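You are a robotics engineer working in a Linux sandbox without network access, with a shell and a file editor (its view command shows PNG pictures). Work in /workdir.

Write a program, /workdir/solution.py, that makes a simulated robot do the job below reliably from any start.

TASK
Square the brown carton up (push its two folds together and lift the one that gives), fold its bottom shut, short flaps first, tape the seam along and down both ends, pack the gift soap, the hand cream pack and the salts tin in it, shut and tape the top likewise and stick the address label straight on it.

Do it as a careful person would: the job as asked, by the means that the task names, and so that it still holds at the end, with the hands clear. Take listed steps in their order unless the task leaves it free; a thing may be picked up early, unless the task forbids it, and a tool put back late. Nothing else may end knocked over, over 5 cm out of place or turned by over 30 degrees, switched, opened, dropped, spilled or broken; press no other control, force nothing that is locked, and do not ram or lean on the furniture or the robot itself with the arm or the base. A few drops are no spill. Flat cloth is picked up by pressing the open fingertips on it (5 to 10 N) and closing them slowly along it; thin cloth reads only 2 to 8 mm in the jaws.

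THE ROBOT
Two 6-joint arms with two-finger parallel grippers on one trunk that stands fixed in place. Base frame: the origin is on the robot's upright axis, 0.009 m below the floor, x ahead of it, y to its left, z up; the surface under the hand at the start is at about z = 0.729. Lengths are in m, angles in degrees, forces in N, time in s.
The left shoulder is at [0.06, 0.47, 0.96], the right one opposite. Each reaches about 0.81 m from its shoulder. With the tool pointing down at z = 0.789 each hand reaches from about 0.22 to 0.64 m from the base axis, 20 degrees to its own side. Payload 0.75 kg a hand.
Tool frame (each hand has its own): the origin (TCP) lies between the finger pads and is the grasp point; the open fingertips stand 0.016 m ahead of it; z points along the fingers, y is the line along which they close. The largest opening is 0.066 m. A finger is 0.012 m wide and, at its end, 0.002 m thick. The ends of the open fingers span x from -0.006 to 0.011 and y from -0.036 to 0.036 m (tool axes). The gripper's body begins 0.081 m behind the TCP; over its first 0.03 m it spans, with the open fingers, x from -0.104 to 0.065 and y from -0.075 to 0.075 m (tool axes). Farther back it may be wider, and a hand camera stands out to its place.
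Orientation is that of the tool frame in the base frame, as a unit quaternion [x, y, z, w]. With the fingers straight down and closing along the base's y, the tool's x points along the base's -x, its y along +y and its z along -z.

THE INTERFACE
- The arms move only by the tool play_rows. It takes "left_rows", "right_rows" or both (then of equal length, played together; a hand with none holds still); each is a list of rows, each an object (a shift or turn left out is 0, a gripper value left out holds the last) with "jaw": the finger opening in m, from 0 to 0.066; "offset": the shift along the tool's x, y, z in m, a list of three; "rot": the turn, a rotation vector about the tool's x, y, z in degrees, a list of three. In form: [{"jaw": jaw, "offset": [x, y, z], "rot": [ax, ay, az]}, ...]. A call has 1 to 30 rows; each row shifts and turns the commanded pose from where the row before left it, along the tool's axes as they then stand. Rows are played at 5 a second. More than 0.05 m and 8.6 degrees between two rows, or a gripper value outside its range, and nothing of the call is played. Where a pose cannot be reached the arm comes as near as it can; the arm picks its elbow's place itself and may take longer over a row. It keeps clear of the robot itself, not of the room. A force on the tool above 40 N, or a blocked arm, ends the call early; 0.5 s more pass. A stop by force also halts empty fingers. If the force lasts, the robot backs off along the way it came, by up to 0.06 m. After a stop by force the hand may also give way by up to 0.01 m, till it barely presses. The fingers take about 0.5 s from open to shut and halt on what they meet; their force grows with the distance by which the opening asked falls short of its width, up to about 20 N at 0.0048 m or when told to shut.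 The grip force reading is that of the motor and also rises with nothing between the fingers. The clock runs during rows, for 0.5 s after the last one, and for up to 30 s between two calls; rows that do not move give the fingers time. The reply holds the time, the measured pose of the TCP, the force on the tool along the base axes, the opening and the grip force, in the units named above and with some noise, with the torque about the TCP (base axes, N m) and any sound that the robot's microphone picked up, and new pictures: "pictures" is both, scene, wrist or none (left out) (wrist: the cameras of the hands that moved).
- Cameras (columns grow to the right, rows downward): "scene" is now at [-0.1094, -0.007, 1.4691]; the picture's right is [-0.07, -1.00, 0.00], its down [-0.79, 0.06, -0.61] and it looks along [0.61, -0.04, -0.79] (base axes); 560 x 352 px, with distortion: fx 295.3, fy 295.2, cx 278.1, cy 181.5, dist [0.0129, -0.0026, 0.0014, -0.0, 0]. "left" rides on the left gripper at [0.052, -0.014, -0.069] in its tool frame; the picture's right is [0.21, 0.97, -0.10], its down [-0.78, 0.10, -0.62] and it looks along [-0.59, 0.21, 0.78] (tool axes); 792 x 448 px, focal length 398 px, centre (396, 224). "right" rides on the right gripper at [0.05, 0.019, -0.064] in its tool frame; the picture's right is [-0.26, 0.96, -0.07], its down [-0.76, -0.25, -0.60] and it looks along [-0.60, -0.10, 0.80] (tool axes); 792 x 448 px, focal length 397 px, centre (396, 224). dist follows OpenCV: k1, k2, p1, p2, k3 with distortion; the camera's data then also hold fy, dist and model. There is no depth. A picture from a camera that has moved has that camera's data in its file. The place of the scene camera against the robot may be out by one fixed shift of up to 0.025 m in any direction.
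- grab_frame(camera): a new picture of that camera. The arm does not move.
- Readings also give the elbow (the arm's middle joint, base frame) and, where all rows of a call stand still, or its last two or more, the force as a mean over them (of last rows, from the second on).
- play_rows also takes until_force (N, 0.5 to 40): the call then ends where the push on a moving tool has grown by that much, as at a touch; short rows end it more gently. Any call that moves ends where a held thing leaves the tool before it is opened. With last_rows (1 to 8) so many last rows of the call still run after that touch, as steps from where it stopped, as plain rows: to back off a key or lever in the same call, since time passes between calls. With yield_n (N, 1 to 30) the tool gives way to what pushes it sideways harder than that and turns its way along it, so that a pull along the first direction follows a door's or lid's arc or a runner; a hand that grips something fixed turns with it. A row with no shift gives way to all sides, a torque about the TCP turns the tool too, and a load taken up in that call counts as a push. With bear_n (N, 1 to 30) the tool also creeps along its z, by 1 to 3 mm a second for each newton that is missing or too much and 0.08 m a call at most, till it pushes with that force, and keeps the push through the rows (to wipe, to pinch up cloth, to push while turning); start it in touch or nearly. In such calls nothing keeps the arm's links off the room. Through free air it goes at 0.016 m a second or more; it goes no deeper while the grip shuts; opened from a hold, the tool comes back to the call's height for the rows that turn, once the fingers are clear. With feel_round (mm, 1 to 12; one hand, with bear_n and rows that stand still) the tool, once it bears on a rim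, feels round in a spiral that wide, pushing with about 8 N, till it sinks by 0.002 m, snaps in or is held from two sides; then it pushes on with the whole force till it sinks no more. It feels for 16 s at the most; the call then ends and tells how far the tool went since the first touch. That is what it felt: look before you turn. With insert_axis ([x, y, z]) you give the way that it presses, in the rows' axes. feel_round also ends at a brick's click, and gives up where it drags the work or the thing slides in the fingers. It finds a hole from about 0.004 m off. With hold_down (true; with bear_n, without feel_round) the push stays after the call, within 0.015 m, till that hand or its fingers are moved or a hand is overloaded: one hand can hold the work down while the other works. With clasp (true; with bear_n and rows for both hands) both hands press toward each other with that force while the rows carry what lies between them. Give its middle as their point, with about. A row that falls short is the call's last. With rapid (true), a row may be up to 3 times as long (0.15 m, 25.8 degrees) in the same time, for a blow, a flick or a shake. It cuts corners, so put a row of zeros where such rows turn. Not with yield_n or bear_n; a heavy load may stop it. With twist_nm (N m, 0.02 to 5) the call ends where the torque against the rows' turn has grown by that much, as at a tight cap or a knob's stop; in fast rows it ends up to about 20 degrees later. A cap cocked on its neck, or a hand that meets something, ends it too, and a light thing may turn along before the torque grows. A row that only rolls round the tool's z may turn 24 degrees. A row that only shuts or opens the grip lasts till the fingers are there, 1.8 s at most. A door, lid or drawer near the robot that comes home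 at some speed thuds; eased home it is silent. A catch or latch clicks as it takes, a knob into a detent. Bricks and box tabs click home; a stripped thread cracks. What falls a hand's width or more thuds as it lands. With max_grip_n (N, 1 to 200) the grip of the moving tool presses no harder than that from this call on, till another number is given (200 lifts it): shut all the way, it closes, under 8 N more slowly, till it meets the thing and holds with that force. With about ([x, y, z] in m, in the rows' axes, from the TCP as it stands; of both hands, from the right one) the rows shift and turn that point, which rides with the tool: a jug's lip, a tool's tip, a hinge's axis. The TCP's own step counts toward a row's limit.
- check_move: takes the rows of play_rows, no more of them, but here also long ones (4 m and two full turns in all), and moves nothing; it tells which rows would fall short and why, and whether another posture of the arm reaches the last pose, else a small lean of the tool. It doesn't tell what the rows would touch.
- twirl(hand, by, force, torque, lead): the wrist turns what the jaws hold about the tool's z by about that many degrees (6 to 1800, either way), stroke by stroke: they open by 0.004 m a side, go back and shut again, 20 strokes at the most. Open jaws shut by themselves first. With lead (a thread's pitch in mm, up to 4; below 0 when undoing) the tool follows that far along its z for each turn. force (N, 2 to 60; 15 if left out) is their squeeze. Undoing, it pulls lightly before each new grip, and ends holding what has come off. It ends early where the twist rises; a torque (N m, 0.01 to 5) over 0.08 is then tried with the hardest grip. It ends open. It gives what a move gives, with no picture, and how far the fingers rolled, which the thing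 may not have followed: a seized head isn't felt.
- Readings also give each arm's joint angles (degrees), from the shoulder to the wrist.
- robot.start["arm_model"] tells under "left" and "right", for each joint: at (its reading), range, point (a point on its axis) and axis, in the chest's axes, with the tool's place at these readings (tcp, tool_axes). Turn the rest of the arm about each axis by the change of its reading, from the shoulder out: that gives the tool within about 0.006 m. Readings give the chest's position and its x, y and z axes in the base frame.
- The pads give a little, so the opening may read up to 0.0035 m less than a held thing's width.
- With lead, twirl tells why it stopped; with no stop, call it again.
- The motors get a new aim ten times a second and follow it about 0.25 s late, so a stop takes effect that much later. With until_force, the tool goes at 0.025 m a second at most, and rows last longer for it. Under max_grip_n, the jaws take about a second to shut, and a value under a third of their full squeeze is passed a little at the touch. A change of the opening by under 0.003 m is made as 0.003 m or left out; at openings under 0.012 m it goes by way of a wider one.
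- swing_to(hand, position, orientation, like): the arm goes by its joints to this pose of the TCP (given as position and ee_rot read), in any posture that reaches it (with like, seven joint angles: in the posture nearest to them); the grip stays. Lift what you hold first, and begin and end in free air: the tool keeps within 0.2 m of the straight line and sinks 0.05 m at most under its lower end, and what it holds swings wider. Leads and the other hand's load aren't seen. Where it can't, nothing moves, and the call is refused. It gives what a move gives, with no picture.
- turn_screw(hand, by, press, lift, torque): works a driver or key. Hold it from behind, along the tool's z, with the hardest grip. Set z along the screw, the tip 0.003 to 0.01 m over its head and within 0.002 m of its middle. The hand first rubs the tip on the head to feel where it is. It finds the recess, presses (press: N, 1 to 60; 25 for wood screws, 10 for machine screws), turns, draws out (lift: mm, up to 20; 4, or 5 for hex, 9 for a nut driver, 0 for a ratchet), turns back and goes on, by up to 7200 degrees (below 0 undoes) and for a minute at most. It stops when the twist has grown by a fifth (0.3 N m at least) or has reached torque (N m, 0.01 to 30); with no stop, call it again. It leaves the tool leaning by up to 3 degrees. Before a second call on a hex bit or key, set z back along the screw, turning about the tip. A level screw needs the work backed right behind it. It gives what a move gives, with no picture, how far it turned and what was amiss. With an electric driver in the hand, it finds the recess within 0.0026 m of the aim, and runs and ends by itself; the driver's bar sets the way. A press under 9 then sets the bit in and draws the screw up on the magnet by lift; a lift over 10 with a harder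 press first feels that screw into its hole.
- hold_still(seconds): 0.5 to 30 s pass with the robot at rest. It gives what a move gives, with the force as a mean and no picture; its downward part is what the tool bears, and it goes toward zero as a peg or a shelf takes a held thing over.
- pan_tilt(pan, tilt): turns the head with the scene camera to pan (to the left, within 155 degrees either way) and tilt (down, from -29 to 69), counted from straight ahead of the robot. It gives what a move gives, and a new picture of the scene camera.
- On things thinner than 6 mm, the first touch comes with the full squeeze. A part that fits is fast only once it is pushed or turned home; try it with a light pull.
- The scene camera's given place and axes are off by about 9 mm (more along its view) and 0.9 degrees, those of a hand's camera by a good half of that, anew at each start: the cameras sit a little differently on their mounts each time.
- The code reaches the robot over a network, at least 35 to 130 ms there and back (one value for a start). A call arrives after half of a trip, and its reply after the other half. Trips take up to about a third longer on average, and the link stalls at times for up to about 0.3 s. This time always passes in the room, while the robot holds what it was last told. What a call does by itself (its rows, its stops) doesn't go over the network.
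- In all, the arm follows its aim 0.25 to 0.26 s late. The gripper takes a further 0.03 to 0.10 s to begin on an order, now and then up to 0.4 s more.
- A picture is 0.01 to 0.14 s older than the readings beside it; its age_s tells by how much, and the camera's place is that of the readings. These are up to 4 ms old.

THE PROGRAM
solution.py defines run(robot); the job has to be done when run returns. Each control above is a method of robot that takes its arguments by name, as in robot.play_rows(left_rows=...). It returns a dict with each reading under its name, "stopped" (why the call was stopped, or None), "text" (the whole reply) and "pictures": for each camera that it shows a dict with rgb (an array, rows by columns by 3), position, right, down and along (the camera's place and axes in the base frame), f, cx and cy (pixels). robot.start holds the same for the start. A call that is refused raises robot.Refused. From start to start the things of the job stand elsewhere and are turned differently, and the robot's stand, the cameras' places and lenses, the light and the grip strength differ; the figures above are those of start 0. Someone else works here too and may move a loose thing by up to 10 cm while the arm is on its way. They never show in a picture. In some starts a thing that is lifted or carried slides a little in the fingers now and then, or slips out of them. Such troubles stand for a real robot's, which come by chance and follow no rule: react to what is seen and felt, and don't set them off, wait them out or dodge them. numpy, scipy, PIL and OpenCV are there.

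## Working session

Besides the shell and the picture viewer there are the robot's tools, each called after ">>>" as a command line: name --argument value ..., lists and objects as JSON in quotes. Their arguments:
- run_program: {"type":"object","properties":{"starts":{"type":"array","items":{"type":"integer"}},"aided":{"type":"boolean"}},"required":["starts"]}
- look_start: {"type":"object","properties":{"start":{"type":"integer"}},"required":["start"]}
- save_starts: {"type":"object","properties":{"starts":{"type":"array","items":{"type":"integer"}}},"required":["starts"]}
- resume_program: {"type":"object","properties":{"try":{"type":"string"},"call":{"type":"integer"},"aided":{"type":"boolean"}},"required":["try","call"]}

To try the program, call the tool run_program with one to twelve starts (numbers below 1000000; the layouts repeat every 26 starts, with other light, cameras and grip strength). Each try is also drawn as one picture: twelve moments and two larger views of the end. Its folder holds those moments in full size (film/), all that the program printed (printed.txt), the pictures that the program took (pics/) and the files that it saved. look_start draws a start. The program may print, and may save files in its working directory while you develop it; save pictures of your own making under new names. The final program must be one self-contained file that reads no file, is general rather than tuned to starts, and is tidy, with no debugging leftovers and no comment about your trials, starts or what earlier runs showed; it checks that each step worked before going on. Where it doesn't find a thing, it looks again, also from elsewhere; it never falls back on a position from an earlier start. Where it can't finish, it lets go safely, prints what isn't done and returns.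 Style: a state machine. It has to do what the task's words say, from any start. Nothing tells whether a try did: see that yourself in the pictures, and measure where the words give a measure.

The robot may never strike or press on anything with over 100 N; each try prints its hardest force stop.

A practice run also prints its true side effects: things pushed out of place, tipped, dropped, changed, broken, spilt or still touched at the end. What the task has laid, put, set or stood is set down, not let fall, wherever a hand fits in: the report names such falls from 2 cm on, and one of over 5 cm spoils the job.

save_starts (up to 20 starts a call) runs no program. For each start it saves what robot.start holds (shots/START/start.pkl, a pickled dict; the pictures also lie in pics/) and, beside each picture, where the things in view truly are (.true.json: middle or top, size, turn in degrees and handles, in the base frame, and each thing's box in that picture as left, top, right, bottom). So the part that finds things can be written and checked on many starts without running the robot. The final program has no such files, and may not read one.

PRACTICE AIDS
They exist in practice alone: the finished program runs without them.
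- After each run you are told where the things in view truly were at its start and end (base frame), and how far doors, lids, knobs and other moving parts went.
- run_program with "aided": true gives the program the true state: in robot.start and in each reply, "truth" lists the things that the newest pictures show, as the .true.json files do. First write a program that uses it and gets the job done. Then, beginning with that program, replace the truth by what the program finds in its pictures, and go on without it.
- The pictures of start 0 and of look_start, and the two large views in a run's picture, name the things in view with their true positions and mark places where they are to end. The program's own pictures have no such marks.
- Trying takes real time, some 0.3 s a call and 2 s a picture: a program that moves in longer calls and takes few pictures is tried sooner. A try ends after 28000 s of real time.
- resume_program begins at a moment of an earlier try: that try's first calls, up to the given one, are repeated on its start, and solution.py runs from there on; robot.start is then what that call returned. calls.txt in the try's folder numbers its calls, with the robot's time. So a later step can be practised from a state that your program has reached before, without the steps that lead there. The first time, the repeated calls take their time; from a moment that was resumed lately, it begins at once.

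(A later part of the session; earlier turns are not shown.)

>>> run_program --starts '[140,141,142,143,144,145,146,147,148,149,150,151]'

```text
start 140: the program ran to its end; ended at 1159 s after 750 calls; force stops 0; side effects: none; picture: runs/094_start140/film.png
truly, at the start (base frame, m): brown carton middle [0.465, 0.023, 0.726], turned -103.0 degrees; gift soap middle [0.503, 0.253, 0.746], turned -4.0 degrees; brown carton inside top [0.421, 0.033, 0.803], turned -103.0 degrees; hand cream pack middle [0.469, 0.314, 0.745], turned -165.0 degrees; salts tin middle [0.455, 0.402, 0.753], turned -43.0 degrees; address label middle [0.472, -0.461, 0.808], turned -104.0 degrees; brown carton back bottom flap middle [0.344, -0.103, 0.735], turned to 0.0 degrees (shut 90.0, open 0.0); brown carton back wall middle [0.43, -0.123, 0.735], turned to 178.0 degrees (shut 90.0, open 0.0); order tray middle [0.492, 0.318, 0.73], turned 22.0 degrees; brown carton front bottom flap middle [0.378, 0.043, 0.726], turned to 0.0 degrees (shut 90.0, open 0.0); brown carton left bottom flap middle [0.39, 0.076, 0.733], turned to 0.0 degrees (shut 90.0, open 0.0); brown carton back top flap middle [0.517, -0.143, 0.735], turned to 0.0 degrees (shut 90.0, open 0.0); brown carton left wall middle [0.473, 0.057, 0.733], turned to 2.0 degrees (shut 90.0, open 0.0); brown carton front top flap middle [0.551, 0.003, 0.726], turned to 0.0 degrees (shut 90.0, open 0.0); brown carton left top flap middle [0.555, 0.038, 0.733], turned to 0.0 degrees (shut 90.0, open 0.0); red tape gun middle [0.502, -0.319, 0.761], turned -14.0 degrees
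truly, at the end (base frame, m): brown carton middle [0.408, 0.058, 0.777], turned -25.0 degrees; address label middle [0.376, -0.045, 0.829], turned -114.0 degrees; brown carton left top flap middle [0.313, 0.02, 0.824], turned to 89.9 degrees (shut 90.0, open 0.0); brown carton front top flap middle [0.392, 0.024, 0.827], turned to 90.2 degrees (shut 90.0, open 0.0); brown carton back top flap middle [0.366, -0.049, 0.827], turned to 90.2 degrees (shut 90.0, open 0.0); brown carton left wall middle [0.277, 0.034, 0.777], turned to 87.4 degrees (shut 90.0, open 0.0); brown carton back wall middle [0.35, -0.084, 0.777], turned to 92.6 degrees (shut 90.0, open 0.0); order tray middle [0.492, 0.318, 0.73], turned 22.0 degrees; red tape gun middle [0.502, -0.317, 0.761], turned -11.0 degrees; label feeder middle [0.497, -0.468, 0.77], turned -105.0 degrees; brown carton right top flap middle [0.445, -0.045, 0.824], turned to 89.9 degrees (shut 90.0, open 0.0); tape board middle [0.484, -0.392, 0.728], turned -104.0 degrees; brown carton front bottom flap middle [0.392, 0.024, 0.726], turned to 90.0 degrees (shut 90.0, open 0.0); brown carton right wall middle [0.481, -0.06, 0.777], turned to 87.4 degrees (shut 90.0, open 0.0); brown carton back bottom flap middle [0.366, -0.049, 0.726], turned to 90.0 degrees (shut 90.0, open 0.0)
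truly, parts that move: brown carton back bottom flap turns from 90 (shut) to 0 (open) degrees: 0 at the start, -4.9 to 90.3 on the way, 90 at the end; brown carton back wall turns from 90 (shut) to 0 (open) degrees: 178 at the start, 45 to 178 on the way, 92.6 at the end; brown carton front bottom flap turns from 90 (shut) to 0 (open) degrees: 0 at the start, 0 to 90.3 on the way, 90 at the end; brown carton left bottom flap turns from 90 (shut) to 0 (open) degrees: 0 at the start, 0 to 146.1 on the way, 89.8 at the end; brown carton back top flap turns from 90 (shut) to 0 (open) degrees: 0 at the start, -2.8 to 90.3 on the way, 90.2 at the end; brown carton left wall turns from 90 (shut) to 0 (open) degrees: 2 at the start, 2 to 135 on the way, 87.4 at the end; brown carton front top flap turns from 90 (shut) to 0 (open) degrees: 0 at the start, 0 to 90.3 on the way, 90.2 at the end; brown carton left top flap turns from 90 (shut) to 0 (open) degrees: 0 at the start, 0 to 125.1 on the way, 89.9 at the end

start 141: the program ran to its end; ended at 1160 s after 757 calls; force stops 0; side effects: none; picture: runs/094_start141/film.png
truly, at the start (base frame, m): brown carton middle [0.39, 0.122, 0.719], turned -108.0 degrees; gift soap middle [0.418, 0.353, 0.739], turned -169.0 degrees; brown carton inside top [0.347, 0.136, 0.795], turned -108.0 degrees; hand cream pack middle [0.406, 0.417, 0.739], turned -176.0 degrees; salts tin middle [0.41, 0.491, 0.744], turned 168.0 degrees; address label middle [0.492, -0.392, 0.8], turned -80.0 degrees; brown carton back wall middle [0.342, -0.021, 0.728], turned to 178.0 degrees (shut 90.0, open 0.0); brown carton back top flap middle [0.426, -0.049, 0.728], turned to 0.0 degrees (shut 90.0, open 0.0);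 brown carton back bottom flap middle [0.258, 0.008, 0.728], turned to 0.0 degrees (shut 90.0, open 0.0); order tray middle [0.425, 0.398, 0.723], turned 5.0 degrees; brown carton left wall middle [0.401, 0.155, 0.725], turned to 2.0 degrees (shut 90.0, open 0.0); brown carton front top flap middle [0.474, 0.094, 0.719], turned to 0.0 degrees (shut 90.0, open 0.0); brown carton front bottom flap middle [0.305, 0.15, 0.719], turned to 0.0 degrees (shut 90.0, open 0.0); brown carton left top flap middle [0.481, 0.128, 0.725], turned to 0.0 degrees (shut 90.0, open 0.0); brown carton left bottom flap middle [0.32, 0.182, 0.725], turned to 0.0 degrees (shut 90.0, open 0.0); red tape gun middle [0.459, -0.251, 0.754], turned 10.0 degrees
truly, at the end (base frame, m): brown carton middle [0.427, 0.056, 0.769], turned -25.0 degrees; address label middle [0.391, -0.046, 0.822], turned -114.0 degrees; brown carton left top flap middle [0.331, 0.018, 0.816], turned to 89.9 degrees (shut 90.0, open 0.0); red tape gun middle [0.46, -0.252, 0.754], turned 13.0 degrees; brown carton front top flap middle [0.411, 0.021, 0.82], turned to 90.2 degrees (shut 90.0, open 0.0); brown carton back top flap middle [0.384, -0.051, 0.82], turned to 90.2 degrees (shut 90.0, open 0.0); brown carton back wall middle [0.368, -0.086, 0.769], turned to 92.6 degrees (shut 90.0, open 0.0); label feeder middle [0.517, -0.388, 0.762], turned -79.0 degrees; tape board middle [0.474, -0.324, 0.721], turned -79.0 degrees; brown carton left wall middle [0.296, 0.032, 0.769], turned to 87.4 degrees (shut 90.0, open 0.0); order tray middle [0.425, 0.398, 0.723], turned 5.0 degrees; brown carton right top flap middle [0.464, -0.048, 0.816], turned to 89.9 degrees (shut 90.0, open 0.0); brown carton right wall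 middle [0.499, -0.062, 0.769], turned to 87.4 degrees (shut 90.0, open 0.0); brown carton back bottom flap middle [0.384, -0.051, 0.719], turned to 90.0 degrees (shut 90.0, open 0.0)
truly, parts that move: brown carton back wall turns from 90 (shut) to 0 (open) degrees: 178 at the start, 45.6 to 178 on the way, 92.6 at the end; brown carton back top flap turns from 90 (shut) to 0 (open) degrees: 0 at the start, -2.5 to 90.3 on the way, 90.2 at the end; brown carton back bottom flap turns from 90 (shut) to 0 (open) degrees: 0 at the start, -6.1 to 90.3 on the way, 90 at the end; brown carton left wall turns from 90 (shut) to 0 (open) degrees: 2 at the start, 2 to 134.4 on the way, 87.4 at the end; brown carton front top flap turns from 90 (shut) to 0 (open) degrees: 0 at the start, 0 to 90.3 on the way, 90.2 at the end; brown carton front bottom flap turns from 90 (shut) to 0 (open) degrees: 0 at the start, -0.5 to 90.3 on the way, 90 at the end; brown carton left top flap turns from 90 (shut) to 0 (open) degrees: 0 at the start, 0 to 127.4 on the way, 89.9 at the end; brown carton left bottom flap turns from 90 (shut) to 0 (open) degrees: 0 at the start, 0 to 143.9 on the way, 89.8 at the end

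start 142: the program ran to its end; ended at 1146 s after 747 calls; force stops 0; side effects: none; picture: runs/094_start142/film.png
truly, at the start (base frame, m): brown carton middle [0.427, 0.041, 0.716], turned -84.0 degrees; gift soap middle [0.398, 0.246, 0.736], turned 99.0 degrees; brown carton inside top [0.383, 0.036, 0.793], turned -84.0 degrees; hand cream pack middle [0.479, 0.251, 0.735], turned 94.0 degrees; salts tin middle [0.549, 0.286, 0.741], turned 65.0 degrees; address label middle [0.462, -0.481, 0.798], turned -95.0 degrees; order tray middle [0.479, 0.268, 0.72], turned -85.0 degrees; brown carton back bottom flap middle [0.356, -0.118, 0.725], turned to 0.0 degrees (shut 90.0, open 0.0); brown carton back wall middle [0.444, -0.108, 0.725], turned to 178.0 degrees (shut 90.0, open 0.0); brown carton left wall middle [0.423, 0.076, 0.723], turned to 2.0 degrees (shut 90.0, open 0.0); brown carton front bottom flap middle [0.339, 0.031, 0.716], turned to 0.0 degrees (shut 90.0, open 0.0); brown carton left bottom flap middle [0.339, 0.066, 0.723], turned to 0.0 degrees (shut 90.0, open 0.0); brown carton left top flap middle [0.508, 0.086, 0.723], turned to 0.0 degrees (shut 90.0, open 0.0); brown carton back top flap middle [0.533, -0.098, 0.725], turned to 0.0 degrees (shut 90.0, open 0.0); brown carton front top flap middle [0.516, 0.051, 0.716], turned to 0.0 degrees (shut 90.0, open 0.0); red tape gun middle [0.467, -0.335, 0.751], turned -5.0 degrees
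truly, at the end (base frame, m): brown carton middle [0.422, 0.053, 0.767], turned -24.0 degrees; address label middle [0.387, -0.047, 0.819], turned -113.0 degrees; brown carton back top flap middle [0.381, -0.055, 0.817], turned to 90.2 degrees (shut 90.0, open 0.0); red tape gun middle [0.47, -0.336, 0.751], turned -3.0 degrees; brown carton left top flap middle [0.327, 0.014, 0.814], turned to 89.9 degrees (shut 90.0, open 0.0); brown carton back wall middle [0.365, -0.089, 0.767], turned to 92.6 degrees (shut 90.0, open 0.0); brown carton front top flap middle [0.407, 0.018, 0.817], turned to 90.2 degrees (shut 90.0, open 0.0); order tray middle [0.479, 0.268, 0.72], turned -85.0 degrees; brown carton left wall middle [0.292, 0.028, 0.767], turned to 87.4 degrees (shut 90.0, open 0.0); tape board middle [0.463, -0.41, 0.718], turned -95.0 degrees; brown carton right top flap middle [0.46, -0.05, 0.814], turned to 89.9 degrees (shut 90.0, open 0.0); label feeder middle [0.488, -0.483, 0.76], turned -95.0 degrees; brown carton right wall middle [0.496, -0.064, 0.767], turned to 87.4 degrees (shut 90.0, open 0.0)
truly, parts that move: brown carton back bottom flap turns from 90 (shut) to 0 (open) degrees: 0 at the start, -5.1 to 90.3 on the way, 90 at the end; brown carton back wall turns from 90 (shut) to 0 (open) degrees: 178 at the start, 45 to 178 on the way, 92.6 at the end; brown carton left wall turns from 90 (shut) to 0 (open) degrees: 2 at the start, 2 to 135 on the way, 87.4 at the end; brown carton front bottom flap turns from 90 (shut) to 0 (open) degrees: 0 at the start, 0 to 90.3 on the way, 90 at the end; brown carton left bottom flap turns from 90 (shut) to 0 (open) degrees: 0 at the start, 0 to 145.2 on the way, 89.8 at the end; brown carton left top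 flap turns from 90 (shut) to 0 (open) degrees: 0 at the start, 0 to 127.9 on the way, 89.9 at the end; brown carton back top flap turns from 90 (shut) to 0 (open) degrees: 0 at the start, -1.8 to 90.3 on the way, 90.2 at the end; brown carton front top flap turns from 90 (shut) to 0 (open) degrees: 0 at the start, 0 to 90.3 on the way, 90.2 at the end

start 143: the program ran to its end; ended at 1167 s after 755 calls; force stops 0; side effects: none; picture: runs/094_start143/film.png
truly, at the start (base frame, m): brown carton middle [0.406, -0.008, 0.726], turned -100.0 degrees; gift soap middle [0.371, 0.337, 0.746], turned 76.0 degrees; brown carton inside top [0.362, 0.0, 0.803], turned -100.0 degrees; hand cream pack middle [0.445, 0.309, 0.745], turned 51.0 degrees; salts tin middle [0.497, 0.264, 0.752], turned -7.0 degrees; address label middle [0.395, -0.5, 0.807], turned -101.0 degrees; brown carton back bottom flap middle [0.292, -0.139, 0.735], turned to 0.0 degrees (shut 90.0, open 0.0); brown carton back wall middle [0.379, -0.155, 0.735], turned to 178.0 degrees (shut 90.0, open 0.0); brown carton front bottom flap middle [0.319, 0.008, 0.726], turned to 0.0 degrees (shut 90.0, open 0.0); brown carton left bottom flap middle [0.329, 0.042, 0.732], turned to 0.0 degrees (shut 90.0, open 0.0); brown carton back top flap middle [0.466, -0.171, 0.735], turned to 0.0 degrees (shut 90.0, open 0.0); brown carton left wall middle [0.412, 0.027, 0.732], turned to 2.0 degrees (shut 90.0, open 0.0); order tray middle [0.438, 0.285, 0.73], turned -125.0 degrees; brown carton front top flap middle [0.493, -0.024, 0.726], turned to 0.0 degrees (shut 90.0, open 0.0); brown carton left top flap middle [0.496, 0.012, 0.732], turned to 0.0 degrees (shut 90.0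, open 0.0); red tape gun middle [0.417, -0.356, 0.761], turned -11.0 degrees
truly, at the end (base frame, m): brown carton middle [0.429, 0.05, 0.777], turned -27.0 degrees; address label middle [0.389, -0.05, 0.829], turned -116.0 degrees; red tape gun middle [0.42, -0.352, 0.761], turned -7.0 degrees; brown carton left top flap middle [0.332, 0.015, 0.823], turned to 89.9 degrees (shut 90.0, open 0.0); order tray middle [0.438, 0.285, 0.73], turned -125.0 degrees; brown carton front top flap middle [0.412, 0.016, 0.827], turned to 90.2 degrees (shut 90.0, open 0.0); brown carton back top flap middle [0.382, -0.056, 0.827], turned to 90.2 degrees (shut 90.0, open 0.0); brown carton back wall middle [0.365, -0.09, 0.776], turned to 92.5 degrees (shut 90.0, open 0.0); brown carton left wall middle [0.297, 0.03, 0.776], turned to 87.5 degrees (shut 90.0, open 0.0); tape board middle [0.404, -0.43, 0.728], turned -101.0 degrees; label feeder middle [0.42, -0.505, 0.77], turned -101.0 degrees; brown carton right top flap middle [0.462, -0.055, 0.823], turned to 89.9 degrees (shut 90.0, open 0.0); brown carton right wall middle [0.497, -0.071, 0.777], turned to 87.5 degrees (shut 90.0, open 0.0); brown carton back bottom flap middle [0.382, -0.056, 0.726], turned to 90.0 degrees (shut 90.0, open 0.0)
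truly, parts that move: brown carton back bottom flap turns from 90 (shut) to 0 (open) degrees: 0 at the start, -3 to 90.3 on the way, 90 at the end; brown carton back wall turns from 90 (shut) to 0 (open) degrees: 178 at the start, 45 to 178 on the way, 92.5 at the end; brown carton front bottom flap turns from 90 (shut) to 0 (open) degrees: 0 at the start, 0 to 90.3 on the way, 90 at the end; brown carton left bottom flap turns from 90 (shut) to 0 (open) degrees: 0 at the start, 0 to 145.6 on the way, 89.8 at the end; brown carton back top flap turns from 90 (shut) to 0 (open) degrees: 0 at the start, -2.5 to 90.3 on the way, 90.2 at the end; brown carton left wall turns from 90 (shut) to 0 (open) degrees: 2 at the start, 2 to 135 on the way, 87.5 at the end; brown carton front top flap turns from 90 (shut) to 0 (open) degrees: 0 at the start, -0.4 to 90.3 on the way, 90.2 at the end; brown carton left top flap turns from 90 (shut) to 0 (open) degrees: 0 at the start, 0 to 127.6 on the way, 89.9 at the end

start 144: the program ran to its end; ended at 1241 s after 787 calls; force stops 0; side effects: none; picture: runs/094_start144/film.png
truly, at the start (base frame, m): brown carton middle [0.486, 0.128, 0.725], turned -89.0 degrees; gift soap middle [0.548, 0.424, 0.745], turned -101.0 degrees; brown carton inside top [0.442, 0.127, 0.802], turned -89.0 degrees; hand cream pack middle [0.474, 0.459, 0.745], turned -134.0 degrees; salts tin middle [0.415, 0.515, 0.752], turned 142.0 degrees; address label middle [0.588, -0.365, 0.807], turned -85.0 degrees; brown carton back bottom flap middle [0.4, -0.024, 0.734], turned to 0.1 degrees (shut 90.0, open 0.0); brown carton front bottom flap middle [0.398, 0.126, 0.725], turned to -0.1 degrees (shut 90.0, open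 0.0); order tray middle [0.483, 0.459, 0.729], turned 56.0 degrees; brown carton left bottom flap middle [0.401, 0.161, 0.732], turned to 0.1 degrees (shut 90.0, open 0.0); brown carton back wall middle [0.489, -0.022, 0.734], turned to 178.0 degrees (shut 90.0, open 0.0); brown carton left wall middle [0.486, 0.163, 0.732], turned to 2.0 degrees (shut 90.0, open 0.0); brown carton back top flap middle [0.577, -0.021, 0.734], turned to 0.1 degrees (shut 90.0, open 0.0); brown carton front top flap middle [0.575, 0.129, 0.725], turned to -0.1 degrees (shut 90.0, open 0.0); brown carton left top flap middle [0.571, 0.164, 0.732], turned to 0.1 degrees (shut 90.0, open 0.0); red tape gun middle [0.57, -0.221, 0.76], turned 5.0 degrees
truly, at the end (base frame, m): brown carton middle [0.412, 0.053, 0.776], turned -25.0 degrees; address label middle [0.377, -0.045, 0.828], turned -115.0 degrees; brown carton left top flap middle [0.316, 0.014, 0.823], turned to 89.9 degrees (shut 90.0, open 0.0); brown carton front top flap middle [0.397, 0.019, 0.826], turned to 90.2 degrees (shut 90.0, open 0.0); brown carton back top flap middle [0.369, -0.054, 0.826], turned to 90.2 degrees (shut 90.0, open 0.0); brown carton left wall middle [0.281, 0.029, 0.776], turned to 88.0 degrees (shut 90.0, open 0.0); brown carton back wall middle [0.353, -0.088, 0.776], turned to 92.0 degrees (shut 90.0, open 0.0); brown carton right top flap middle [0.449, -0.049, 0.823], turned to 89.9 degrees (shut 90.0, open 0.0); order tray middle [0.483, 0.459, 0.729], turned 56.0 degrees; brown carton front bottom flap middle [0.397, 0.019, 0.725], turned to 90.0 degrees (shut 90.0, open 0.0); brown carton right wall middle [0.484, -0.064, 0.776], turned to 88.0 degrees (shut 90.0, open 0.0); red tape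 gun middle [0.568, -0.223, 0.76], turned 13.0 degrees; brown carton back bottom flap middle [0.369, -0.054, 0.725], turned to 90.0 degrees (shut 90.0, open 0.0); tape board middle [0.578, -0.296, 0.727], turned -85.0 degrees; label feeder middle [0.615, -0.363, 0.769], turned -85.0 degrees
truly, parts that move: brown carton back bottom flap turns from 90 (shut) to 0 (open) degrees: 0.1 at the start, -6 to 90.4 on the way, 90 at the end; brown carton front bottom flap turns from 90 (shut) to 0 (open) degrees: -0.1 at the start, -0.1 to 90.4 on the way, 90 at the end; brown carton left bottom flap turns from 90 (shut) to 0 (open) degrees: 0.1 at the start, 0.1 to 145 on the way, 89.8 at the end; brown carton back wall turns from 90 (shut) to 0 (open) degrees: 178 at the start, 46.9 to 178 on the way, 92 at the end; brown carton left wall turns from 90 (shut) to 0 (open) degrees: 2 at the start, 2 to 133.1 on the way, 88 at the end; brown carton back top flap turns from 90 (shut) to 0 (open) degrees: 0.1 at the start, -2.4 to 90.3 on the way, 90.2 at the end; brown carton front top flap turns from 90 (shut) to 0 (open) degrees: -0.1 at the start, -0.1 to 90.3 on the way, 90.2 at the end; brown carton left top flap turns from 90 (shut) to 0 (open) degrees: 0.1 at the start, 0.1 to 126.4 on the way, 89.9 at the end

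start 145: the program ran to its end; ended at 1141 s after 753 calls; force stops 0; side effects: none; picture: runs/094_start145/film.png
truly, at the start (base frame, m): brown carton middle [0.483, 0.067, 0.73], turned -94.0 degrees; gift soap middle [0.403, 0.439, 0.748], turned -168.0 degrees; brown carton inside top [0.438, 0.07, 0.807], turned -94.0 degrees; hand cream pack middle [0.458, 0.381, 0.751], turned 23.0 degrees; salts tin middle [0.491, 0.307, 0.755], turned 43.0 degrees; address label middle [0.509, -0.408, 0.812], turned -95.0 degrees; brown carton back bottom flap middle [0.384, -0.077, 0.74], turned to 0.0 degrees (shut 90.0, open 0.0); brown carton back wall middle [0.472, -0.083, 0.74], turned to 178.0 degrees (shut 90.0, open 0.0); brown carton front bottom flap middle [0.394, 0.073, 0.73], turned to 0.0 degrees (shut 90.0, open 0.0); brown carton left bottom flap middle [0.4, 0.108, 0.737], turned to 0.0 degrees (shut 90.0, open 0.0); order tray middle [0.451, 0.369, 0.734], turned -153.0 degrees; brown carton back top flap middle [0.561, -0.089, 0.74], turned to 0.0 degrees (shut 90.0, open 0.0); brown carton left wall middle [0.485, 0.102, 0.737], turned to 2.0 degrees (shut 90.0, open 0.0); red tape gun middle [0.516, -0.263, 0.766], turned -5.0 degrees; brown carton front top flap middle [0.571, 0.061, 0.73], turned to 0.0 degrees (shut 90.0, open 0.0); brown carton left top flap middle [0.57, 0.096, 0.737], turned to 0.0 degrees (shut 90.0, open 0.0)
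truly, at the end (base frame, m): brown carton middle [0.415, 0.054, 0.781], turned -26.0 degrees; address label middle [0.377, -0.045, 0.834], turned -118.0 degrees; brown carton back top flap middle [0.37, -0.052, 0.832], turned to 90.2 degrees (shut 90.0, open 0.0); brown carton back wall middle [0.353, -0.087, 0.781], turned to 92.6 degrees (shut 90.0, open 0.0); brown carton left top flap middle [0.318, 0.017, 0.828], turned to 89.9 degrees (shut 90.0, open 0.0); brown carton front top flap middle [0.398, 0.02, 0.832], turned to 90.2 degrees (shut 90.0, open 0.0); brown carton right top flap middle [0.45, -0.05, 0.828], turned to 89.9 degrees (shut 90.0, open 0.0); brown carton left wall middle [0.283, 0.033, 0.781], turned to 87.4 degrees (shut 90.0, open 0.0); order tray middle [0.451, 0.369, 0.734], turned -153.0 degrees; red tape gun middle [0.519, -0.261, 0.766], turned 1.0 degrees; label feeder middle [0.535, -0.411, 0.774], turned -95.0 degrees; tape board middle [0.511, -0.338, 0.733], turned -95.0 degrees; brown carton right wall middle [0.485, -0.065, 0.781], turned to 87.4 degrees (shut 90.0, open 0.0)
truly, parts that move: brown carton back bottom flap turns from 90 (shut) to 0 (open) degrees: 0 at the start, -4.3 to 90.3 on the way, 90 at the end; brown carton back wall turns from 90 (shut) to 0 (open) degrees: 178 at the start, 45.5 to 178 on the way, 92.6 at the end; brown carton front bottom flap turns from 90 (shut) to 0 (open) degrees: 0 at the start, 0 to 90.3 on the way, 90 at the end; brown carton left bottom flap turns from 90 (shut) to 0 (open) degrees: 0 at the start, 0 to 147 on the way, 89.8 at the end; brown carton back top flap turns from 90 (shut) to 0 (open) degrees: 0 at the start, -1.6 to 90.3 on the way, 90.2 at the end; brown carton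 left wall turns from 90 (shut) to 0 (open) degrees: 2 at the start, 2 to 134.5 on the way, 87.4 at the end; brown carton front top flap turns from 90 (shut) to 0 (open) degrees: 0 at the start, 0 to 90.3 on the way, 90.2 at the end; brown carton left top flap turns from 90 (shut) to 0 (open) degrees: 0 at the start, 0 to 126.6 on the way, 89.9 at the end

start 146: the program ran to its end; ended at 1253 s after 832 calls; force stops 0; side effects: none; picture: runs/094_start146/film.png
truly, at the start (base frame, m): gift soap middle [0.412, 0.348, 0.741], turned 149.0 degrees; brown carton inside top [0.312, 0.096, 0.799], turned -89.0 degrees; hand cream pack middle [0.445, 0.409, 0.742], turned 142.0 degrees; salts tin middle [0.445, 0.482, 0.747], turned 20.0 degrees; address label middle [0.393, -0.422, 0.803], turned -95.0 degrees; brown carton back bottom flap middle [0.27, -0.054, 0.731], turned to 0.0 degrees (shut 90.0, open 0.0); brown carton back wall middle [0.359, -0.053, 0.731], turned to 178.0 degrees (shut 90.0, open 0.0); brown carton front bottom flap middle [0.268, 0.095, 0.722], turned to 0.0 degrees (shut 90.0, open 0.0); brown carton left bottom flap middle [0.271, 0.131, 0.728], turned to 0.0 degrees (shut 90.0, open 0.0); brown carton left wall middle [0.356, 0.132, 0.728], turned to 2.0 degrees (shut 90.0, open 0.0); brown carton back top flap middle [0.448, -0.052, 0.731], turned to 0.0 degrees (shut 90.0, open 0.0); order tray middle [0.433, 0.411, 0.726], turned -10.0 degrees; brown carton front top flap middle [0.445, 0.098, 0.722], turned to 0.0 degrees (shut 90.0, open 0.0); brown carton left top flap middle [0.441, 0.133, 0.728], turned to 0.0 degrees (shut 90.0, open 0.0); red tape gun middle [0.399, -0.277, 0.757], turned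 -5.0 degrees; carton leaflet middle [0.703, 0.349, 0.853], turned -89.0 degrees
truly, at the end (base frame, m): brown carton middle [0.422, 0.058, 0.773], turned -25.0 degrees; address label middle [0.385, -0.044, 0.825], turned -115.0 degrees; red tape gun middle [0.416, -0.274, 0.757], turned -3.0 degrees; label feeder middle [0.419, -0.424, 0.766], turned -95.0 degrees; brown carton left top flap middle [0.326, 0.02, 0.819], turned to 89.9 degrees (shut 90.0, open 0.0); tape board middle [0.394, -0.352, 0.724], turned -95.0 degrees; brown carton front top flap middle [0.405, 0.023, 0.823], turned to 90.2 degrees (shut 90.0, open 0.0); brown carton back top flap middle [0.379, -0.049, 0.823], turned to 90.2 degrees (shut 90.0, open 0.0); brown carton back wall middle [0.363, -0.084, 0.772], turned to 92.6 degrees (shut 90.0, open 0.0); brown carton left wall middle [0.291, 0.034, 0.773], turned to 87.4 degrees (shut 90.0, open 0.0); order tray middle [0.433, 0.41, 0.726], turned -10.0 degrees; brown carton right top flap middle [0.458, -0.045, 0.819], turned to 89.9 degrees (shut 90.0, open 0.0); brown carton right wall middle [0.494, -0.06, 0.773], turned to 87.4 degrees (shut 90.0, open 0.0); brown carton back bottom flap middle [0.379, -0.049, 0.722], turned to 90.0 degrees (shut 90.0, open 0.0)
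truly, parts that move: brown carton back bottom flap turns from 90 (shut) to 0 (open) degrees: 0 at the start, -5.7 to 90.3 on the way, 90 at the end; brown carton back wall turns from 90 (shut) to 0 (open) degrees: 178 at the start, 45 to 178 on the way, 92.6 at the end; brown carton front bottom flap turns from 90 (shut) to 0 (open) degrees: 0 at the start, 0 to 90.3 on the way, 90 at the end; brown carton left bottom flap turns from 90 (shut) to 0 (open) degrees: 0 at the start, 0 to 145.1 on the way, 89.7 at the end; brown carton left wall turns from 90 (shut) to 0 (open) degrees: 2 at the start, 2 to 135 on the way, 87.4 at the end; brown carton back top flap turns from 90 (shut) to 0 (open) degrees: 0 at the start, -1.9 to 90.3 on the way, 90.2 at the end; brown carton front top flap turns from 90 (shut) to 0 (open) degrees: 0 at the start, 0 to 90.3 on the way, 90.2 at the end; brown carton left top flap turns from 90 (shut) to 0 (open) degrees: 0 at the start, 0 to 125.1 on the way, 89.9 at the end
take_gun: right hand out of reach, approached as far as the arm can
take_gun: the tape gun has slid to the fingertips

start 147: the program ran to its end; ended at 1141 s after 766 calls; force stops 0; side effects: none; picture: runs/094_start147/film.png
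truly, at the start (base frame, m): brown carton middle [0.394, 0.109, 0.719], turned -108.0 degrees; gift soap middle [0.443, 0.329, 0.737], turned 29.0 degrees; brown carton inside top [0.351, 0.123, 0.796], turned -108.0 degrees; hand cream pack middle [0.361, 0.372, 0.74], turned -129.0 degrees; salts tin middle [0.319, 0.411, 0.743], turned -9.0 degrees; address label middle [0.469, -0.399, 0.801], turned -87.0 degrees; order tray middle [0.389, 0.381, 0.723], turned 55.0 degrees; brown carton left bottom flap middle [0.324, 0.169, 0.726], turned to 0.0 degrees (shut 90.0, open 0.0); brown carton left wall middle [0.405, 0.143, 0.726], turned to 2.0 degrees (shut 90.0, open 0.0); brown carton front bottom flap middle [0.309, 0.136, 0.719], turned to 0.0 degrees (shut 90.0, open 0.0); brown carton back bottom flap middle [0.264, -0.007, 0.728], turned to 0.0 degrees (shut 90.0, open 0.0); brown carton back wall middle [0.349, -0.033, 0.728], turned to 178.0 degrees (shut 90.0, open 0.0); brown carton left top flap middle [0.486, 0.117, 0.726], turned to 0.0 degrees (shut 90.0, open 0.0); brown carton back top flap middle [0.433, -0.06, 0.728], turned to 0.0 degrees (shut 90.0, open 0.0); brown carton front top flap middle [0.479, 0.083, 0.719], turned to 0.0 degrees (shut 90.0, open 0.0); carton leaflet middle [0.712, 0.388, 0.85], turned -88.0 degrees
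truly, at the end (base frame, m): brown carton middle [0.425, 0.049, 0.77], turned -25.0 degrees; address label middle [0.393, -0.055, 0.822], turned -114.0 degrees; brown carton left top flap middle [0.329, 0.011, 0.817], turned to 89.9 degrees (shut 90.0, open 0.0); brown carton back top flap middle [0.381, -0.058, 0.82], turned to 90.2 degrees (shut 90.0, open 0.0); red tape gun middle [0.453, -0.255, 0.754], turned 9.0 degrees; brown carton front top flap middle [0.408, 0.014, 0.82], turned to 90.2 degrees (shut 90.0, open 0.0); brown carton back wall middle [0.365, -0.093, 0.77], turned to 92.5 degrees (shut 90.0, open 0.0); label feeder middle [0.495, -0.398, 0.763], turned -87.0 degrees; tape board middle [0.46, -0.33, 0.721], turned -87.0 degrees; order tray middle [0.389, 0.381, 0.723], turned 55.0 degrees; brown carton left wall middle [0.294, 0.026, 0.77], turned to 87.5 degrees (shut 90.0, open 0.0); brown carton right top flap middle [0.461, -0.055, 0.817], turned to 89.9 degrees (shut 90.0, open 0.0); brown carton right wall middle [0.496, -0.07, 0.77], turned to 87.5 degrees (shut 90.0, open 0.0); brown carton back bottom flap middle [0.381, -0.058, 0.719], turned to 90.0 degrees (shut 90.0, open 0.0)
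truly, parts that move: brown carton left bottom flap turns from 90 (shut) to 0 (open) degrees: 0 at the start, 0 to 143.1 on the way, 89.8 at the end; brown carton left wall turns from 90 (shut) to 0 (open) degrees: 2 at the start, 2 to 135 on the way, 87.5 at the end; brown carton front bottom flap turns from 90 (shut) to 0 (open) degrees: 0 at the start, 0 to 90.3 on the way, 90 at the end; brown carton back bottom flap turns from 90 (shut) to 0 (open) degrees: 0 at the start, -2.7 to 90.3 on the way, 90 at the end; brown carton back wall turns from 90 (shut) to 0 (open) degrees: 178 at the start, 45 to 178 on the way, 92.5 at the end; brown carton left top flap turns from 90 (shut) to 0 (open) degrees: 0 at the start, 0 to 125.2 on the way, 89.9 at the end; brown carton back top flap turns from 90 (shut) to 0 (open) degrees: 0 at the start, -1.6 to 90.3 on the way, 90.2 at the end; brown carton front top flap turns from 90 (shut) to 0 (open) degrees: 0 at the start, -0.4 to 90.3 on the way, 90.2 at the end

start 148: the program ran to its end; ended at 1158 s after 747 calls; force stops 0; side effects: none; picture: runs/094_start148/film.png
truly, at the start (base frame, m): brown carton middle [0.473, 0.049, 0.727], turned -93.0 degrees; gift soap middle [0.486, 0.284, 0.745], turned -14.0 degrees; brown carton inside top [0.428, 0.052, 0.804], turned -93.0 degrees; hand cream pack middle [0.493, 0.354, 0.748], turned -11.0 degrees; salts tin middle [0.466, 0.421, 0.752], turned -122.0 degrees; address label middle [0.488, -0.442, 0.809], turned -94.0 degrees; brown carton back bottom flap middle [0.375, -0.095, 0.736], turned to 0.0 degrees (shut 90.0, open 0.0); order tray middle [0.489, 0.344, 0.732], turned -1.0 degrees; brown carton back wall middle [0.464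, -0.1, 0.736], turned to 178.0 degrees (shut 90.0, open 0.0); brown carton left bottom flap middle [0.39, 0.089, 0.734], turned to 0.0 degrees (shut 90.0, open 0.0); brown carton front bottom flap middle [0.384, 0.055, 0.727], turned to 0.0 degrees (shut 90.0, open 0.0); brown carton left wall middle [0.475, 0.084, 0.734], turned to 2.0 degrees (shut 90.0, open 0.0); brown carton back top flap middle [0.552, -0.106, 0.736], turned to 0.0 degrees (shut 90.0, open 0.0); brown carton left top flap middle [0.56, 0.079, 0.734], turned to 0.0 degrees (shut 90.0, open 0.0); brown carton front top flap middle [0.561, 0.044, 0.727], turned to 0.0 degrees (shut 90.0, open 0.0); red tape gun middle [0.49, -0.297, 0.762], turned -4.0 degrees
truly, at the end (base frame, m): brown carton middle [0.43, 0.052, 0.778], turned -25.0 degrees; address label middle [0.392, -0.048, 0.83], turned -115.0 degrees; brown carton left top flap middle [0.334, 0.014, 0.825], turned to 89.9 degrees (shut 90.0, open 0.0); brown carton back top flap middle [0.386, -0.055, 0.828], turned to 90.2 degrees (shut 90.0, open 0.0); brown carton front top flap middle [0.414, 0.017, 0.828], turned to 90.2 degrees (shut 90.0, open 0.0); red tape gun middle [0.49, -0.299, 0.762], turned -1.0 degrees; brown carton back wall middle [0.37, -0.09, 0.778], turned to 92.6 degrees (shut 90.0, open 0.0); brown carton left wall middle [0.299, 0.029, 0.778], turned to 87.4 degrees (shut 90.0, open 0.0); order tray middle [0.489, 0.344, 0.732], turned -1.0 degrees; tape board middle [0.487, -0.372, 0.729], turned -94.0 degrees; brown carton right top flap middle [0.466, -0.052, 0.825], turned to 89.9 degrees (shut 90.0, open 0.0); label feeder middle [0.514, -0.444, 0.771], turned -94.0 degrees; brown carton right wall middle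 [0.501, -0.067, 0.778], turned to 87.4 degrees (shut 90.0, open 0.0); brown carton back bottom flap middle [0.386, -0.055, 0.727], turned to 90.0 degrees (shut 90.0, open 0.0)
truly, parts that move: brown carton back bottom flap turns from 90 (shut) to 0 (open) degrees: 0 at the start, -6.3 to 90.3 on the way, 90 at the end; brown carton back wall turns from 90 (shut) to 0 (open) degrees: 178 at the start, 45 to 178 on the way, 92.6 at the end; brown carton left bottom flap turns from 90 (shut) to 0 (open) degrees: 0 at the start, 0 to 147.1 on the way, 89.8 at the end; brown carton front bottom flap turns from 90 (shut) to 0 (open) degrees: 0 at the start, 0 to 90.3 on the way, 90 at the end; brown carton left wall turns from 90 (shut) to 0 (open) degrees: 2 at the start, 2 to 135 on the way, 87.4 at the end; brown carton back top flap turns from 90 (shut) to 0 (open) degrees: 0 at the start, -1.7 to 90.3 on the way, 90.2 at the end; brown carton left top flap turns from 90 (shut) to 0 (open) degrees: 0 at the start, 0 to 126.4 on the way, 89.9 at the end; brown carton front top flap turns from 90 (shut) to 0 (open) degrees: 0 at the start, -0.6 to 90.3 on the way, 90.2 at the end

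start 149: the program ran to its end; ended at 1181 s after 755 calls; force stops 0; side effects: none; picture: runs/094_start149/film.png
truly, at the start (base frame, m): gift soap middle [0.318, 0.418, 0.749], turned 69.0 degrees; brown carton inside top [0.306, 0.067, 0.806], turned -87.0 degrees; hand cream pack middle [0.412, 0.371, 0.75], turned 53.0 degrees; salts tin middle [0.483, 0.356, 0.754], turned -176.0 degrees; address label middle [0.461, -0.416, 0.811], turned -81.0 degrees; brown carton back wall middle [0.359, -0.08, 0.738], turned to 178.0 degrees (shut 90.0, open 0.0); brown carton back bottom flap middle [0.271, -0.086, 0.738], turned to 0.0 degrees (shut 90.0, open 0.0); brown carton back top flap middle [0.448, -0.075, 0.738], turned to 0.0 degrees (shut 90.0, open 0.0); brown carton left wall middle [0.348, 0.104, 0.736], turned to 2.0 degrees (shut 90.0, open 0.0); brown carton front bottom flap middle [0.261, 0.064, 0.729], turned to 0.0 degrees (shut 90.0, open 0.0); brown carton front top flap middle [0.439, 0.075, 0.729], turned to 0.0 degrees (shut 90.0, open 0.0); brown carton left bottom flap middle [0.263, 0.099, 0.736], turned to 0.0 degrees (shut 90.0, open 0.0); brown carton left top flap middle [0.433, 0.109, 0.736], turned to 0.0 degrees (shut 90.0, open 0.0); order tray middle [0.399, 0.384, 0.733], turned -110.0 degrees; carton leaflet middle [0.671, 0.348, 0.86], turned -86.0 degrees; red tape gun middle [0.431, -0.274, 0.764], turned 9.0 degrees
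truly, at the end (base frame, m): brown carton middle [0.417, 0.057, 0.78], turned -25.0 degrees; address label middle [0.377, -0.044, 0.832], turned -115.0 degrees; red tape gun middle [0.429, -0.271, 0.764], turned 14.0 degrees; brown carton back top flap middle [0.373, -0.05, 0.83], turned to 90.2 degrees (shut 90.0, open 0.0); brown carton back wall middle [0.356, -0.084, 0.78], turned to 92.1 degrees (shut 90.0, open 0.0); brown carton left top flap middle [0.321, 0.019, 0.827], turned to 89.9 degrees (shut 90.0, open 0.0); tape board middle [0.445, -0.348, 0.731], turned -81.0 degrees; brown carton front top flap middle [0.401, 0.022, 0.83], turned to 90.2 degrees (shut 90.0, open 0.0); label feeder middle [0.487, -0.412, 0.773], turned -81.0 degrees; order tray middle [0.398, 0.384, 0.733], turned -110.0 degrees; brown carton right top flap middle [0.453, -0.046, 0.827], turned to 89.9 degrees (shut 90.0, open 0.0); brown carton left wall middle [0.285, 0.034, 0.78], turned to 87.9 degrees (shut 90.0, open 0.0); brown carton right wall middle [0.488, -0.062, 0.78], turned to 87.9 degrees (shut 90.0, open 0.0); carton leaflet middle [0.671, 0.348, 0.86], turned -86.0 degrees
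truly, parts that move: brown carton back wall turns from 90 (shut) to 0 (open) degrees: 178 at the start, 45 to 178 on the way, 92.1 at the end; brown carton back bottom flap turns from 90 (shut) to 0 (open) degrees: 0 at the start, -3.4 to 90.3 on the way, 90 at the end; brown carton back top flap turns from 90 (shut) to 0 (open) degrees: 0 at the start, -1.8 to 90.2 on the way, 90.2 at the end; brown carton left wall turns from 90 (shut) to 0 (open) degrees: 2 at the start, 2 to 135 on the way, 87.9 at the end; brown carton front bottom flap turns from 90 (shut) to 0 (open) degrees: 0 at the start, 0 to 90.3 on the way, 90 at the end; brown carton front top flap turns from 90 (shut) to 0 (open) degrees: 0 at the start, -0.2 to 90.3 on the way, 90.2 at the end; brown carton left bottom flap turns from 90 (shut) to 0 (open) degrees: 0 at the start, 0 to 142.7 on the way, 89.8 at the end; brown carton left top flap turns from 90 (shut) to 0 (open) degrees: 0 at the start, 0 to 125.7 on the way, 89.9 at the end

start 150: the program ran to its end; ended at 1183 s after 778 calls; force stops 0; side effects: none; picture: runs/094_start150/film.png
truly, at the start (base frame, m): brown carton middle [0.414, 0.068, 0.715], turned -76.0 degrees; gift soap middle [0.548, 0.294, 0.734], turned -82.0 degrees; brown carton inside top [0.371, 0.057, 0.792], turned -76.0 degrees; hand cream pack middle [0.461, 0.318, 0.734], turned -78.0 degrees; salts tin middle [0.387, 0.282, 0.74], turned -113.0 degrees; address label middle [0.481, -0.449, 0.796], turned -87.0 degrees; brown carton back bottom flap middle [0.363, -0.099, 0.724], turned to 0.0 degrees (shut 90.0, open 0.0); brown carton front bottom flap middle [0.328, 0.047, 0.715], turned to 0.0 degrees (shut 90.0,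 open 0.0); brown carton left bottom flap middle [0.323, 0.082, 0.721], turned to 0.0 degrees (shut 90.0, open 0.0); brown carton back wall middle [0.449, -0.078, 0.724], turned to 178.0 degrees (shut 90.0, open 0.0); order tray middle [0.463, 0.302, 0.719], turned 93.0 degrees; brown carton left wall middle [0.406, 0.102, 0.721], turned to 2.0 degrees (shut 90.0, open 0.0); brown carton left top flap middle [0.488, 0.122, 0.721], turned to 0.0 degrees (shut 90.0, open 0.0); brown carton front top flap middle [0.5, 0.089, 0.715], turned to 0.0 degrees (shut 90.0, open 0.0); brown carton back top flap middle [0.536, -0.057, 0.724], turned to 0.0 degrees (shut 90.0, open 0.0); red tape gun middle [0.467, -0.304, 0.75], turned 3.0 degrees
truly, at the end (base frame, m): brown carton middle [0.419, 0.058, 0.766], turned -25.0 degrees; address label middle [0.386, -0.043, 0.818], turned -114.0 degrees; brown carton left top flap middle [0.324, 0.019, 0.812], turned to 89.9 degrees (shut 90.0, open 0.0); brown carton back top flap middle [0.377, -0.05, 0.816], turned to 90.2 degrees (shut 90.0, open 0.0); red tape gun middle [0.468, -0.299, 0.75], turned 9.0 degrees; brown carton front top flap middle [0.403, 0.023, 0.816], turned to 90.2 degrees (shut 90.0, open 0.0); brown carton back wall middle [0.361, -0.084, 0.765], turned to 92.6 degrees (shut 90.0, open 0.0); order tray middle [0.463, 0.302, 0.719], turned 93.0 degrees; brown carton left wall middle [0.289, 0.033, 0.766], turned to 87.4 degrees (shut 90.0, open 0.0); brown carton right top flap middle [0.457, -0.045, 0.812], turned to 89.9 degrees (shut 90.0, open 0.0); tape board middle [0.472, -0.38, 0.717], turned -87.0 degrees; label feeder middle [0.507, -0.448, 0.759], turned -87.0 degrees; brown carton right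 wall middle [0.492, -0.06, 0.766], turned to 87.4 degrees (shut 90.0, open 0.0)
truly, parts that move: brown carton back bottom flap turns from 90 (shut) to 0 (open) degrees: 0 at the start, -5.1 to 90.3 on the way, 90 at the end; brown carton front bottom flap turns from 90 (shut) to 0 (open) degrees: 0 at the start, 0 to 90.3 on the way, 90 at the end; brown carton left bottom flap turns from 90 (shut) to 0 (open) degrees: 0 at the start, 0 to 146.3 on the way, 89.8 at the end; brown carton back wall turns from 90 (shut) to 0 (open) degrees: 178 at the start, 45 to 178 on the way, 92.6 at the end; brown carton left wall turns from 90 (shut) to 0 (open) degrees: 2 at the start, 2 to 135 on the way, 87.4 at the end; brown carton left top flap turns from 90 (shut) to 0 (open) degrees: 0 at the start, 0 to 128.3 on the way, 89.9 at the end; brown carton front top flap turns from 90 (shut) to 0 (open) degrees: 0 at the start, -0.9 to 90.3 on the way, 90.2 at the end; brown carton back top flap turns from 90 (shut) to 0 (open) degrees: 0 at the start, -2.5 to 90.3 on the way, 90.2 at the end

start 151: the program ran to its end; ended at 1155 s after 752 calls; force stops 0; side effects: none; picture: runs/094_start151/film.png
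truly, at the start (base frame, m): brown carton middle [0.431, 0.084, 0.729], turned -79.0 degrees; gift soap middle [0.329, 0.329, 0.748], turned -111.0 degrees; brown carton inside top [0.387, 0.075, 0.806], turned -79.0 degrees; hand cream pack middle [0.407, 0.341, 0.749], turned 88.0 degrees; salts tin middle [0.465, 0.329, 0.755], turned 169.0 degrees; address label middle [0.463, -0.415, 0.811], turned -91.0 degrees; brown carton back bottom flap middle [0.371, -0.08, 0.738], turned to 0.0 degrees (shut 90.0, open 0.0); brown carton back wall middle [0.458, -0.064, 0.738], turned to 178.0 degrees (shut 90.0, open 0.0); brown carton front bottom flap middle [0.343, 0.067, 0.729], turned to 0.0 degrees (shut 90.0, open 0.0); order tray middle [0.405, 0.326, 0.733], turned -88.0 degrees; brown carton left bottom flap middle [0.341, 0.102, 0.736], turned to 0.0 degrees (shut 90.0, open 0.0); brown carton left wall middle [0.424, 0.118, 0.736], turned to 2.0 degrees (shut 90.0, open 0.0); brown carton back top flap middle [0.546, -0.047, 0.738], turned to 0.0 degrees (shut 90.0, open 0.0); brown carton front top flap middle [0.518, 0.1, 0.729], turned to 0.0 degrees (shut 90.0, open 0.0); brown carton left top flap middle [0.508, 0.134, 0.736], turned to 0.0 degrees (shut 90.0, open 0.0); red tape gun middle [0.46, -0.27, 0.764], turned -1.0 degrees
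truly, at the end (base frame, m): brown carton middle [0.419, 0.058, 0.78], turned -24.0 degrees; address label middle [0.388, -0.043, 0.832], turned -113.0 degrees; order tray middle [0.405, 0.326, 0.733], turned -88.0 degrees; brown carton left top flap middle [0.324, 0.017, 0.827], turned to 89.9 degrees (shut 90.0, open 0.0); brown carton front top flap middle [0.404, 0.023, 0.83], turned to 90.2 degrees (shut 90.0, open 0.0); red tape gun middle [0.461, -0.272, 0.764], turned 0.0 degrees; brown carton back top flap middle [0.379, -0.051, 0.83], turned to 90.2 degrees (shut 90.0, open 0.0); brown carton back wall middle [0.363, -0.086, 0.78], turned to 92.6 degrees (shut 90.0, open 0.0); label feeder middle [0.489, -0.416, 0.773], turned -91.0 degrees; brown carton left wall middle [0.289, 0.031, 0.78], turned to 87.4 degrees (shut 90.0, open 0.0); tape board middle [0.46, -0.345, 0.731], turned -91.0 degrees; brown carton right top flap middle [0.458, -0.045, 0.827], turned to 89.9 degrees (shut 90.0, open 0.0); brown carton right wall middle [0.494, -0.059, 0.78], turned to 87.4 degrees (shut 90.0, open 0.0); brown carton back bottom flap middle [0.379, -0.051, 0.729], turned to 90.0 degrees (shut 90.0, open 0.0); carton leaflet middle [0.703, 0.339, 0.86], turned -88.0 degrees
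truly, parts that move: brown carton back bottom flap turns from 90 (shut) to 0 (open) degrees: 0 at the start, -3.7 to 90.3 on the way, 90 at the end; brown carton back wall turns from 90 (shut) to 0 (open) degrees: 178 at the start, 45 to 178 on the way, 92.6 at the end; brown carton front bottom flap turns from 90 (shut) to 0 (open) degrees: 0 at the start, -0.1 to 90.3 on the way, 90 at the end; brown carton left bottom flap turns from 90 (shut) to 0 (open) degrees: 0 at the start, 0 to 146.7 on the way, 89.8 at the end; brown carton left wall turns from 90 (shut) to 0 (open) degrees: 2 at the start, 2 to 135 on the way, 87.4 at the end; brown carton back top flap turns from 90 (shut) to 0 (open) degrees: 0 at the start, -2.3 to 90.3 on the way, 90.2 at the end; brown carton front top flap turns from 90 (shut) to 0 (open) degrees: 0 at the start, -0.1 to 90.3 on the way, 90.2 at the end; brown carton left top flap turns from 90 (shut) to 0 (open) degrees: 0 at the start, 0 to 126.9 on the way, 89.9 at the end
```

```bash
cd /workdir; ls runs/094_start140 runs/094_start140/film; ls runs/094_start140/pics | wc -l; ls runs/094_start140/pics | tail -8; head -c 600 runs/094_start140/calls.txt; echo; tail -5 runs/094_start140/calls.txt | cut -c1-300; cat ev; cat runs/094_start140/pics/$(ls runs/094_start140/pics | grep json | tail -1)
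```

```text
runs/094_start140:
calls.txt
film
film.png
pics
printed.txt
solution.py

runs/094_start140/film:
00_0s.png
01_453s.png
02_750s.png
03_886s.png
04_926s.png
05_952s.png
06_964s.png
07_975s.png
08_1039s.png
09_1105s.png
10_1134s.png
11_1159s.png
602
767_right.json
767_right.png
768_scene.json
768_scene.png
775_right.json
775_right.png
776_scene.json
776_scene.png
1 1.6 s swing_to
2 3.8 s swing_to
3 5.1 s pan_tilt
4 5.2 s grab_frame
5 6.6 s swing_to
6 7.7 s hold_still
7 7.8 s grab_frame
8 9.7 s swing_to
9 10.8 s hold_still
10 11.0 s grab_frame
11 12.8 s swing_to
12 13.9 s hold_still
13 14.0 s grab_frame
14 15.5 s swing_to
15 16.6 s hold_still
16 16.7 s grab_frame
17 19.1 s swing_to
18 20.2 s hold_still
19 20.4 s grab_frame
20 22.3 s swing_to
21 23.4 s hold_still
22 23.5 s grab_frame
23 25.6 s swing_to
24 26.7 s hold_still
25 26.8 s grab_frame
26 29.0 s swing_to
27 30.1 s hold_still
28 30.2 s grab_frame
29 32.4 s swing_to
30 33.5 s hold_still
31 33.6 s g
746 1152.6 s play_rows
747 1152.7 s grab_frame
748 1152.8 s grab_frame
749 1155.0 s play_rows
750 1158.6 s play_rows
#!/bin/bash
# ev RUN: troubles, sounds, repeated states of a logging run; tapes+label montage -> tmp/a.png, goods -> tmp/b.png
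cd /workdir; for d in runs/0$1_start*; do echo "${d##*start}: $(cat $d/printed.txt | cut -c1-90 | tr '\n' ';' | cut -c1-300) $(grep -h 'heard\|REFUSED' $d/log.txt | grep -v 'snap$' | cut -c1-70 | tr '\n' ';' | cut -c1-200) $(grep -o "== [a-z_]*" $d/log.txt | sort | uniq -c | awk '$1>2 && $3!~/good$|room/ || $1>3 {printf $3":"$1" "}')"; done
./py - $1 <<'P'
from off import *
import glob
ims=[]
for dn in sorted(glob.glob('runs/0%s_start*'%sys.argv[1])):
    d=pickle.load(open(dn+'/dev.pkl','rb')); P=[p for p in d['pics'] if p['tag']=='check_goods' and p['cam']=='left' and p['pic']['position'][1]<0.2]
    if not P: continue
    p=P[-1]; job=job_of(d,p['call']); v=view_of(job,p)
    ims.append(v.flatten(v.rgb,S.pose((*job.carton.middle[:2],job.table+0.04),job.carton.place[:3,:3]),(0.3,0.21),0.0015)[::-1].copy())
    cv2.putText(ims[-1],dn.split('start')[1],(2,14),0,.5,(0,255,0),1)
dump(ims,6,180); os.rename('tmp/a.png','tmp/b.png')
P
./py vd.py $1
{"position": [-0.1058, 0.0001, 1.4733], "right": [0.0016, -1.0, 0.0], "down": [-0.7654, -0.0012, -0.6436], "along": [0.6436, 0.001, -0.7654], "f": 229.4, "cx": 296.8, "cy": 183.5, "fy": 228.6, "dist": [0.0396, -0.0101, -0.0001, -0.0009, 0], "model": "radial", "age_s": 0.045}
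```

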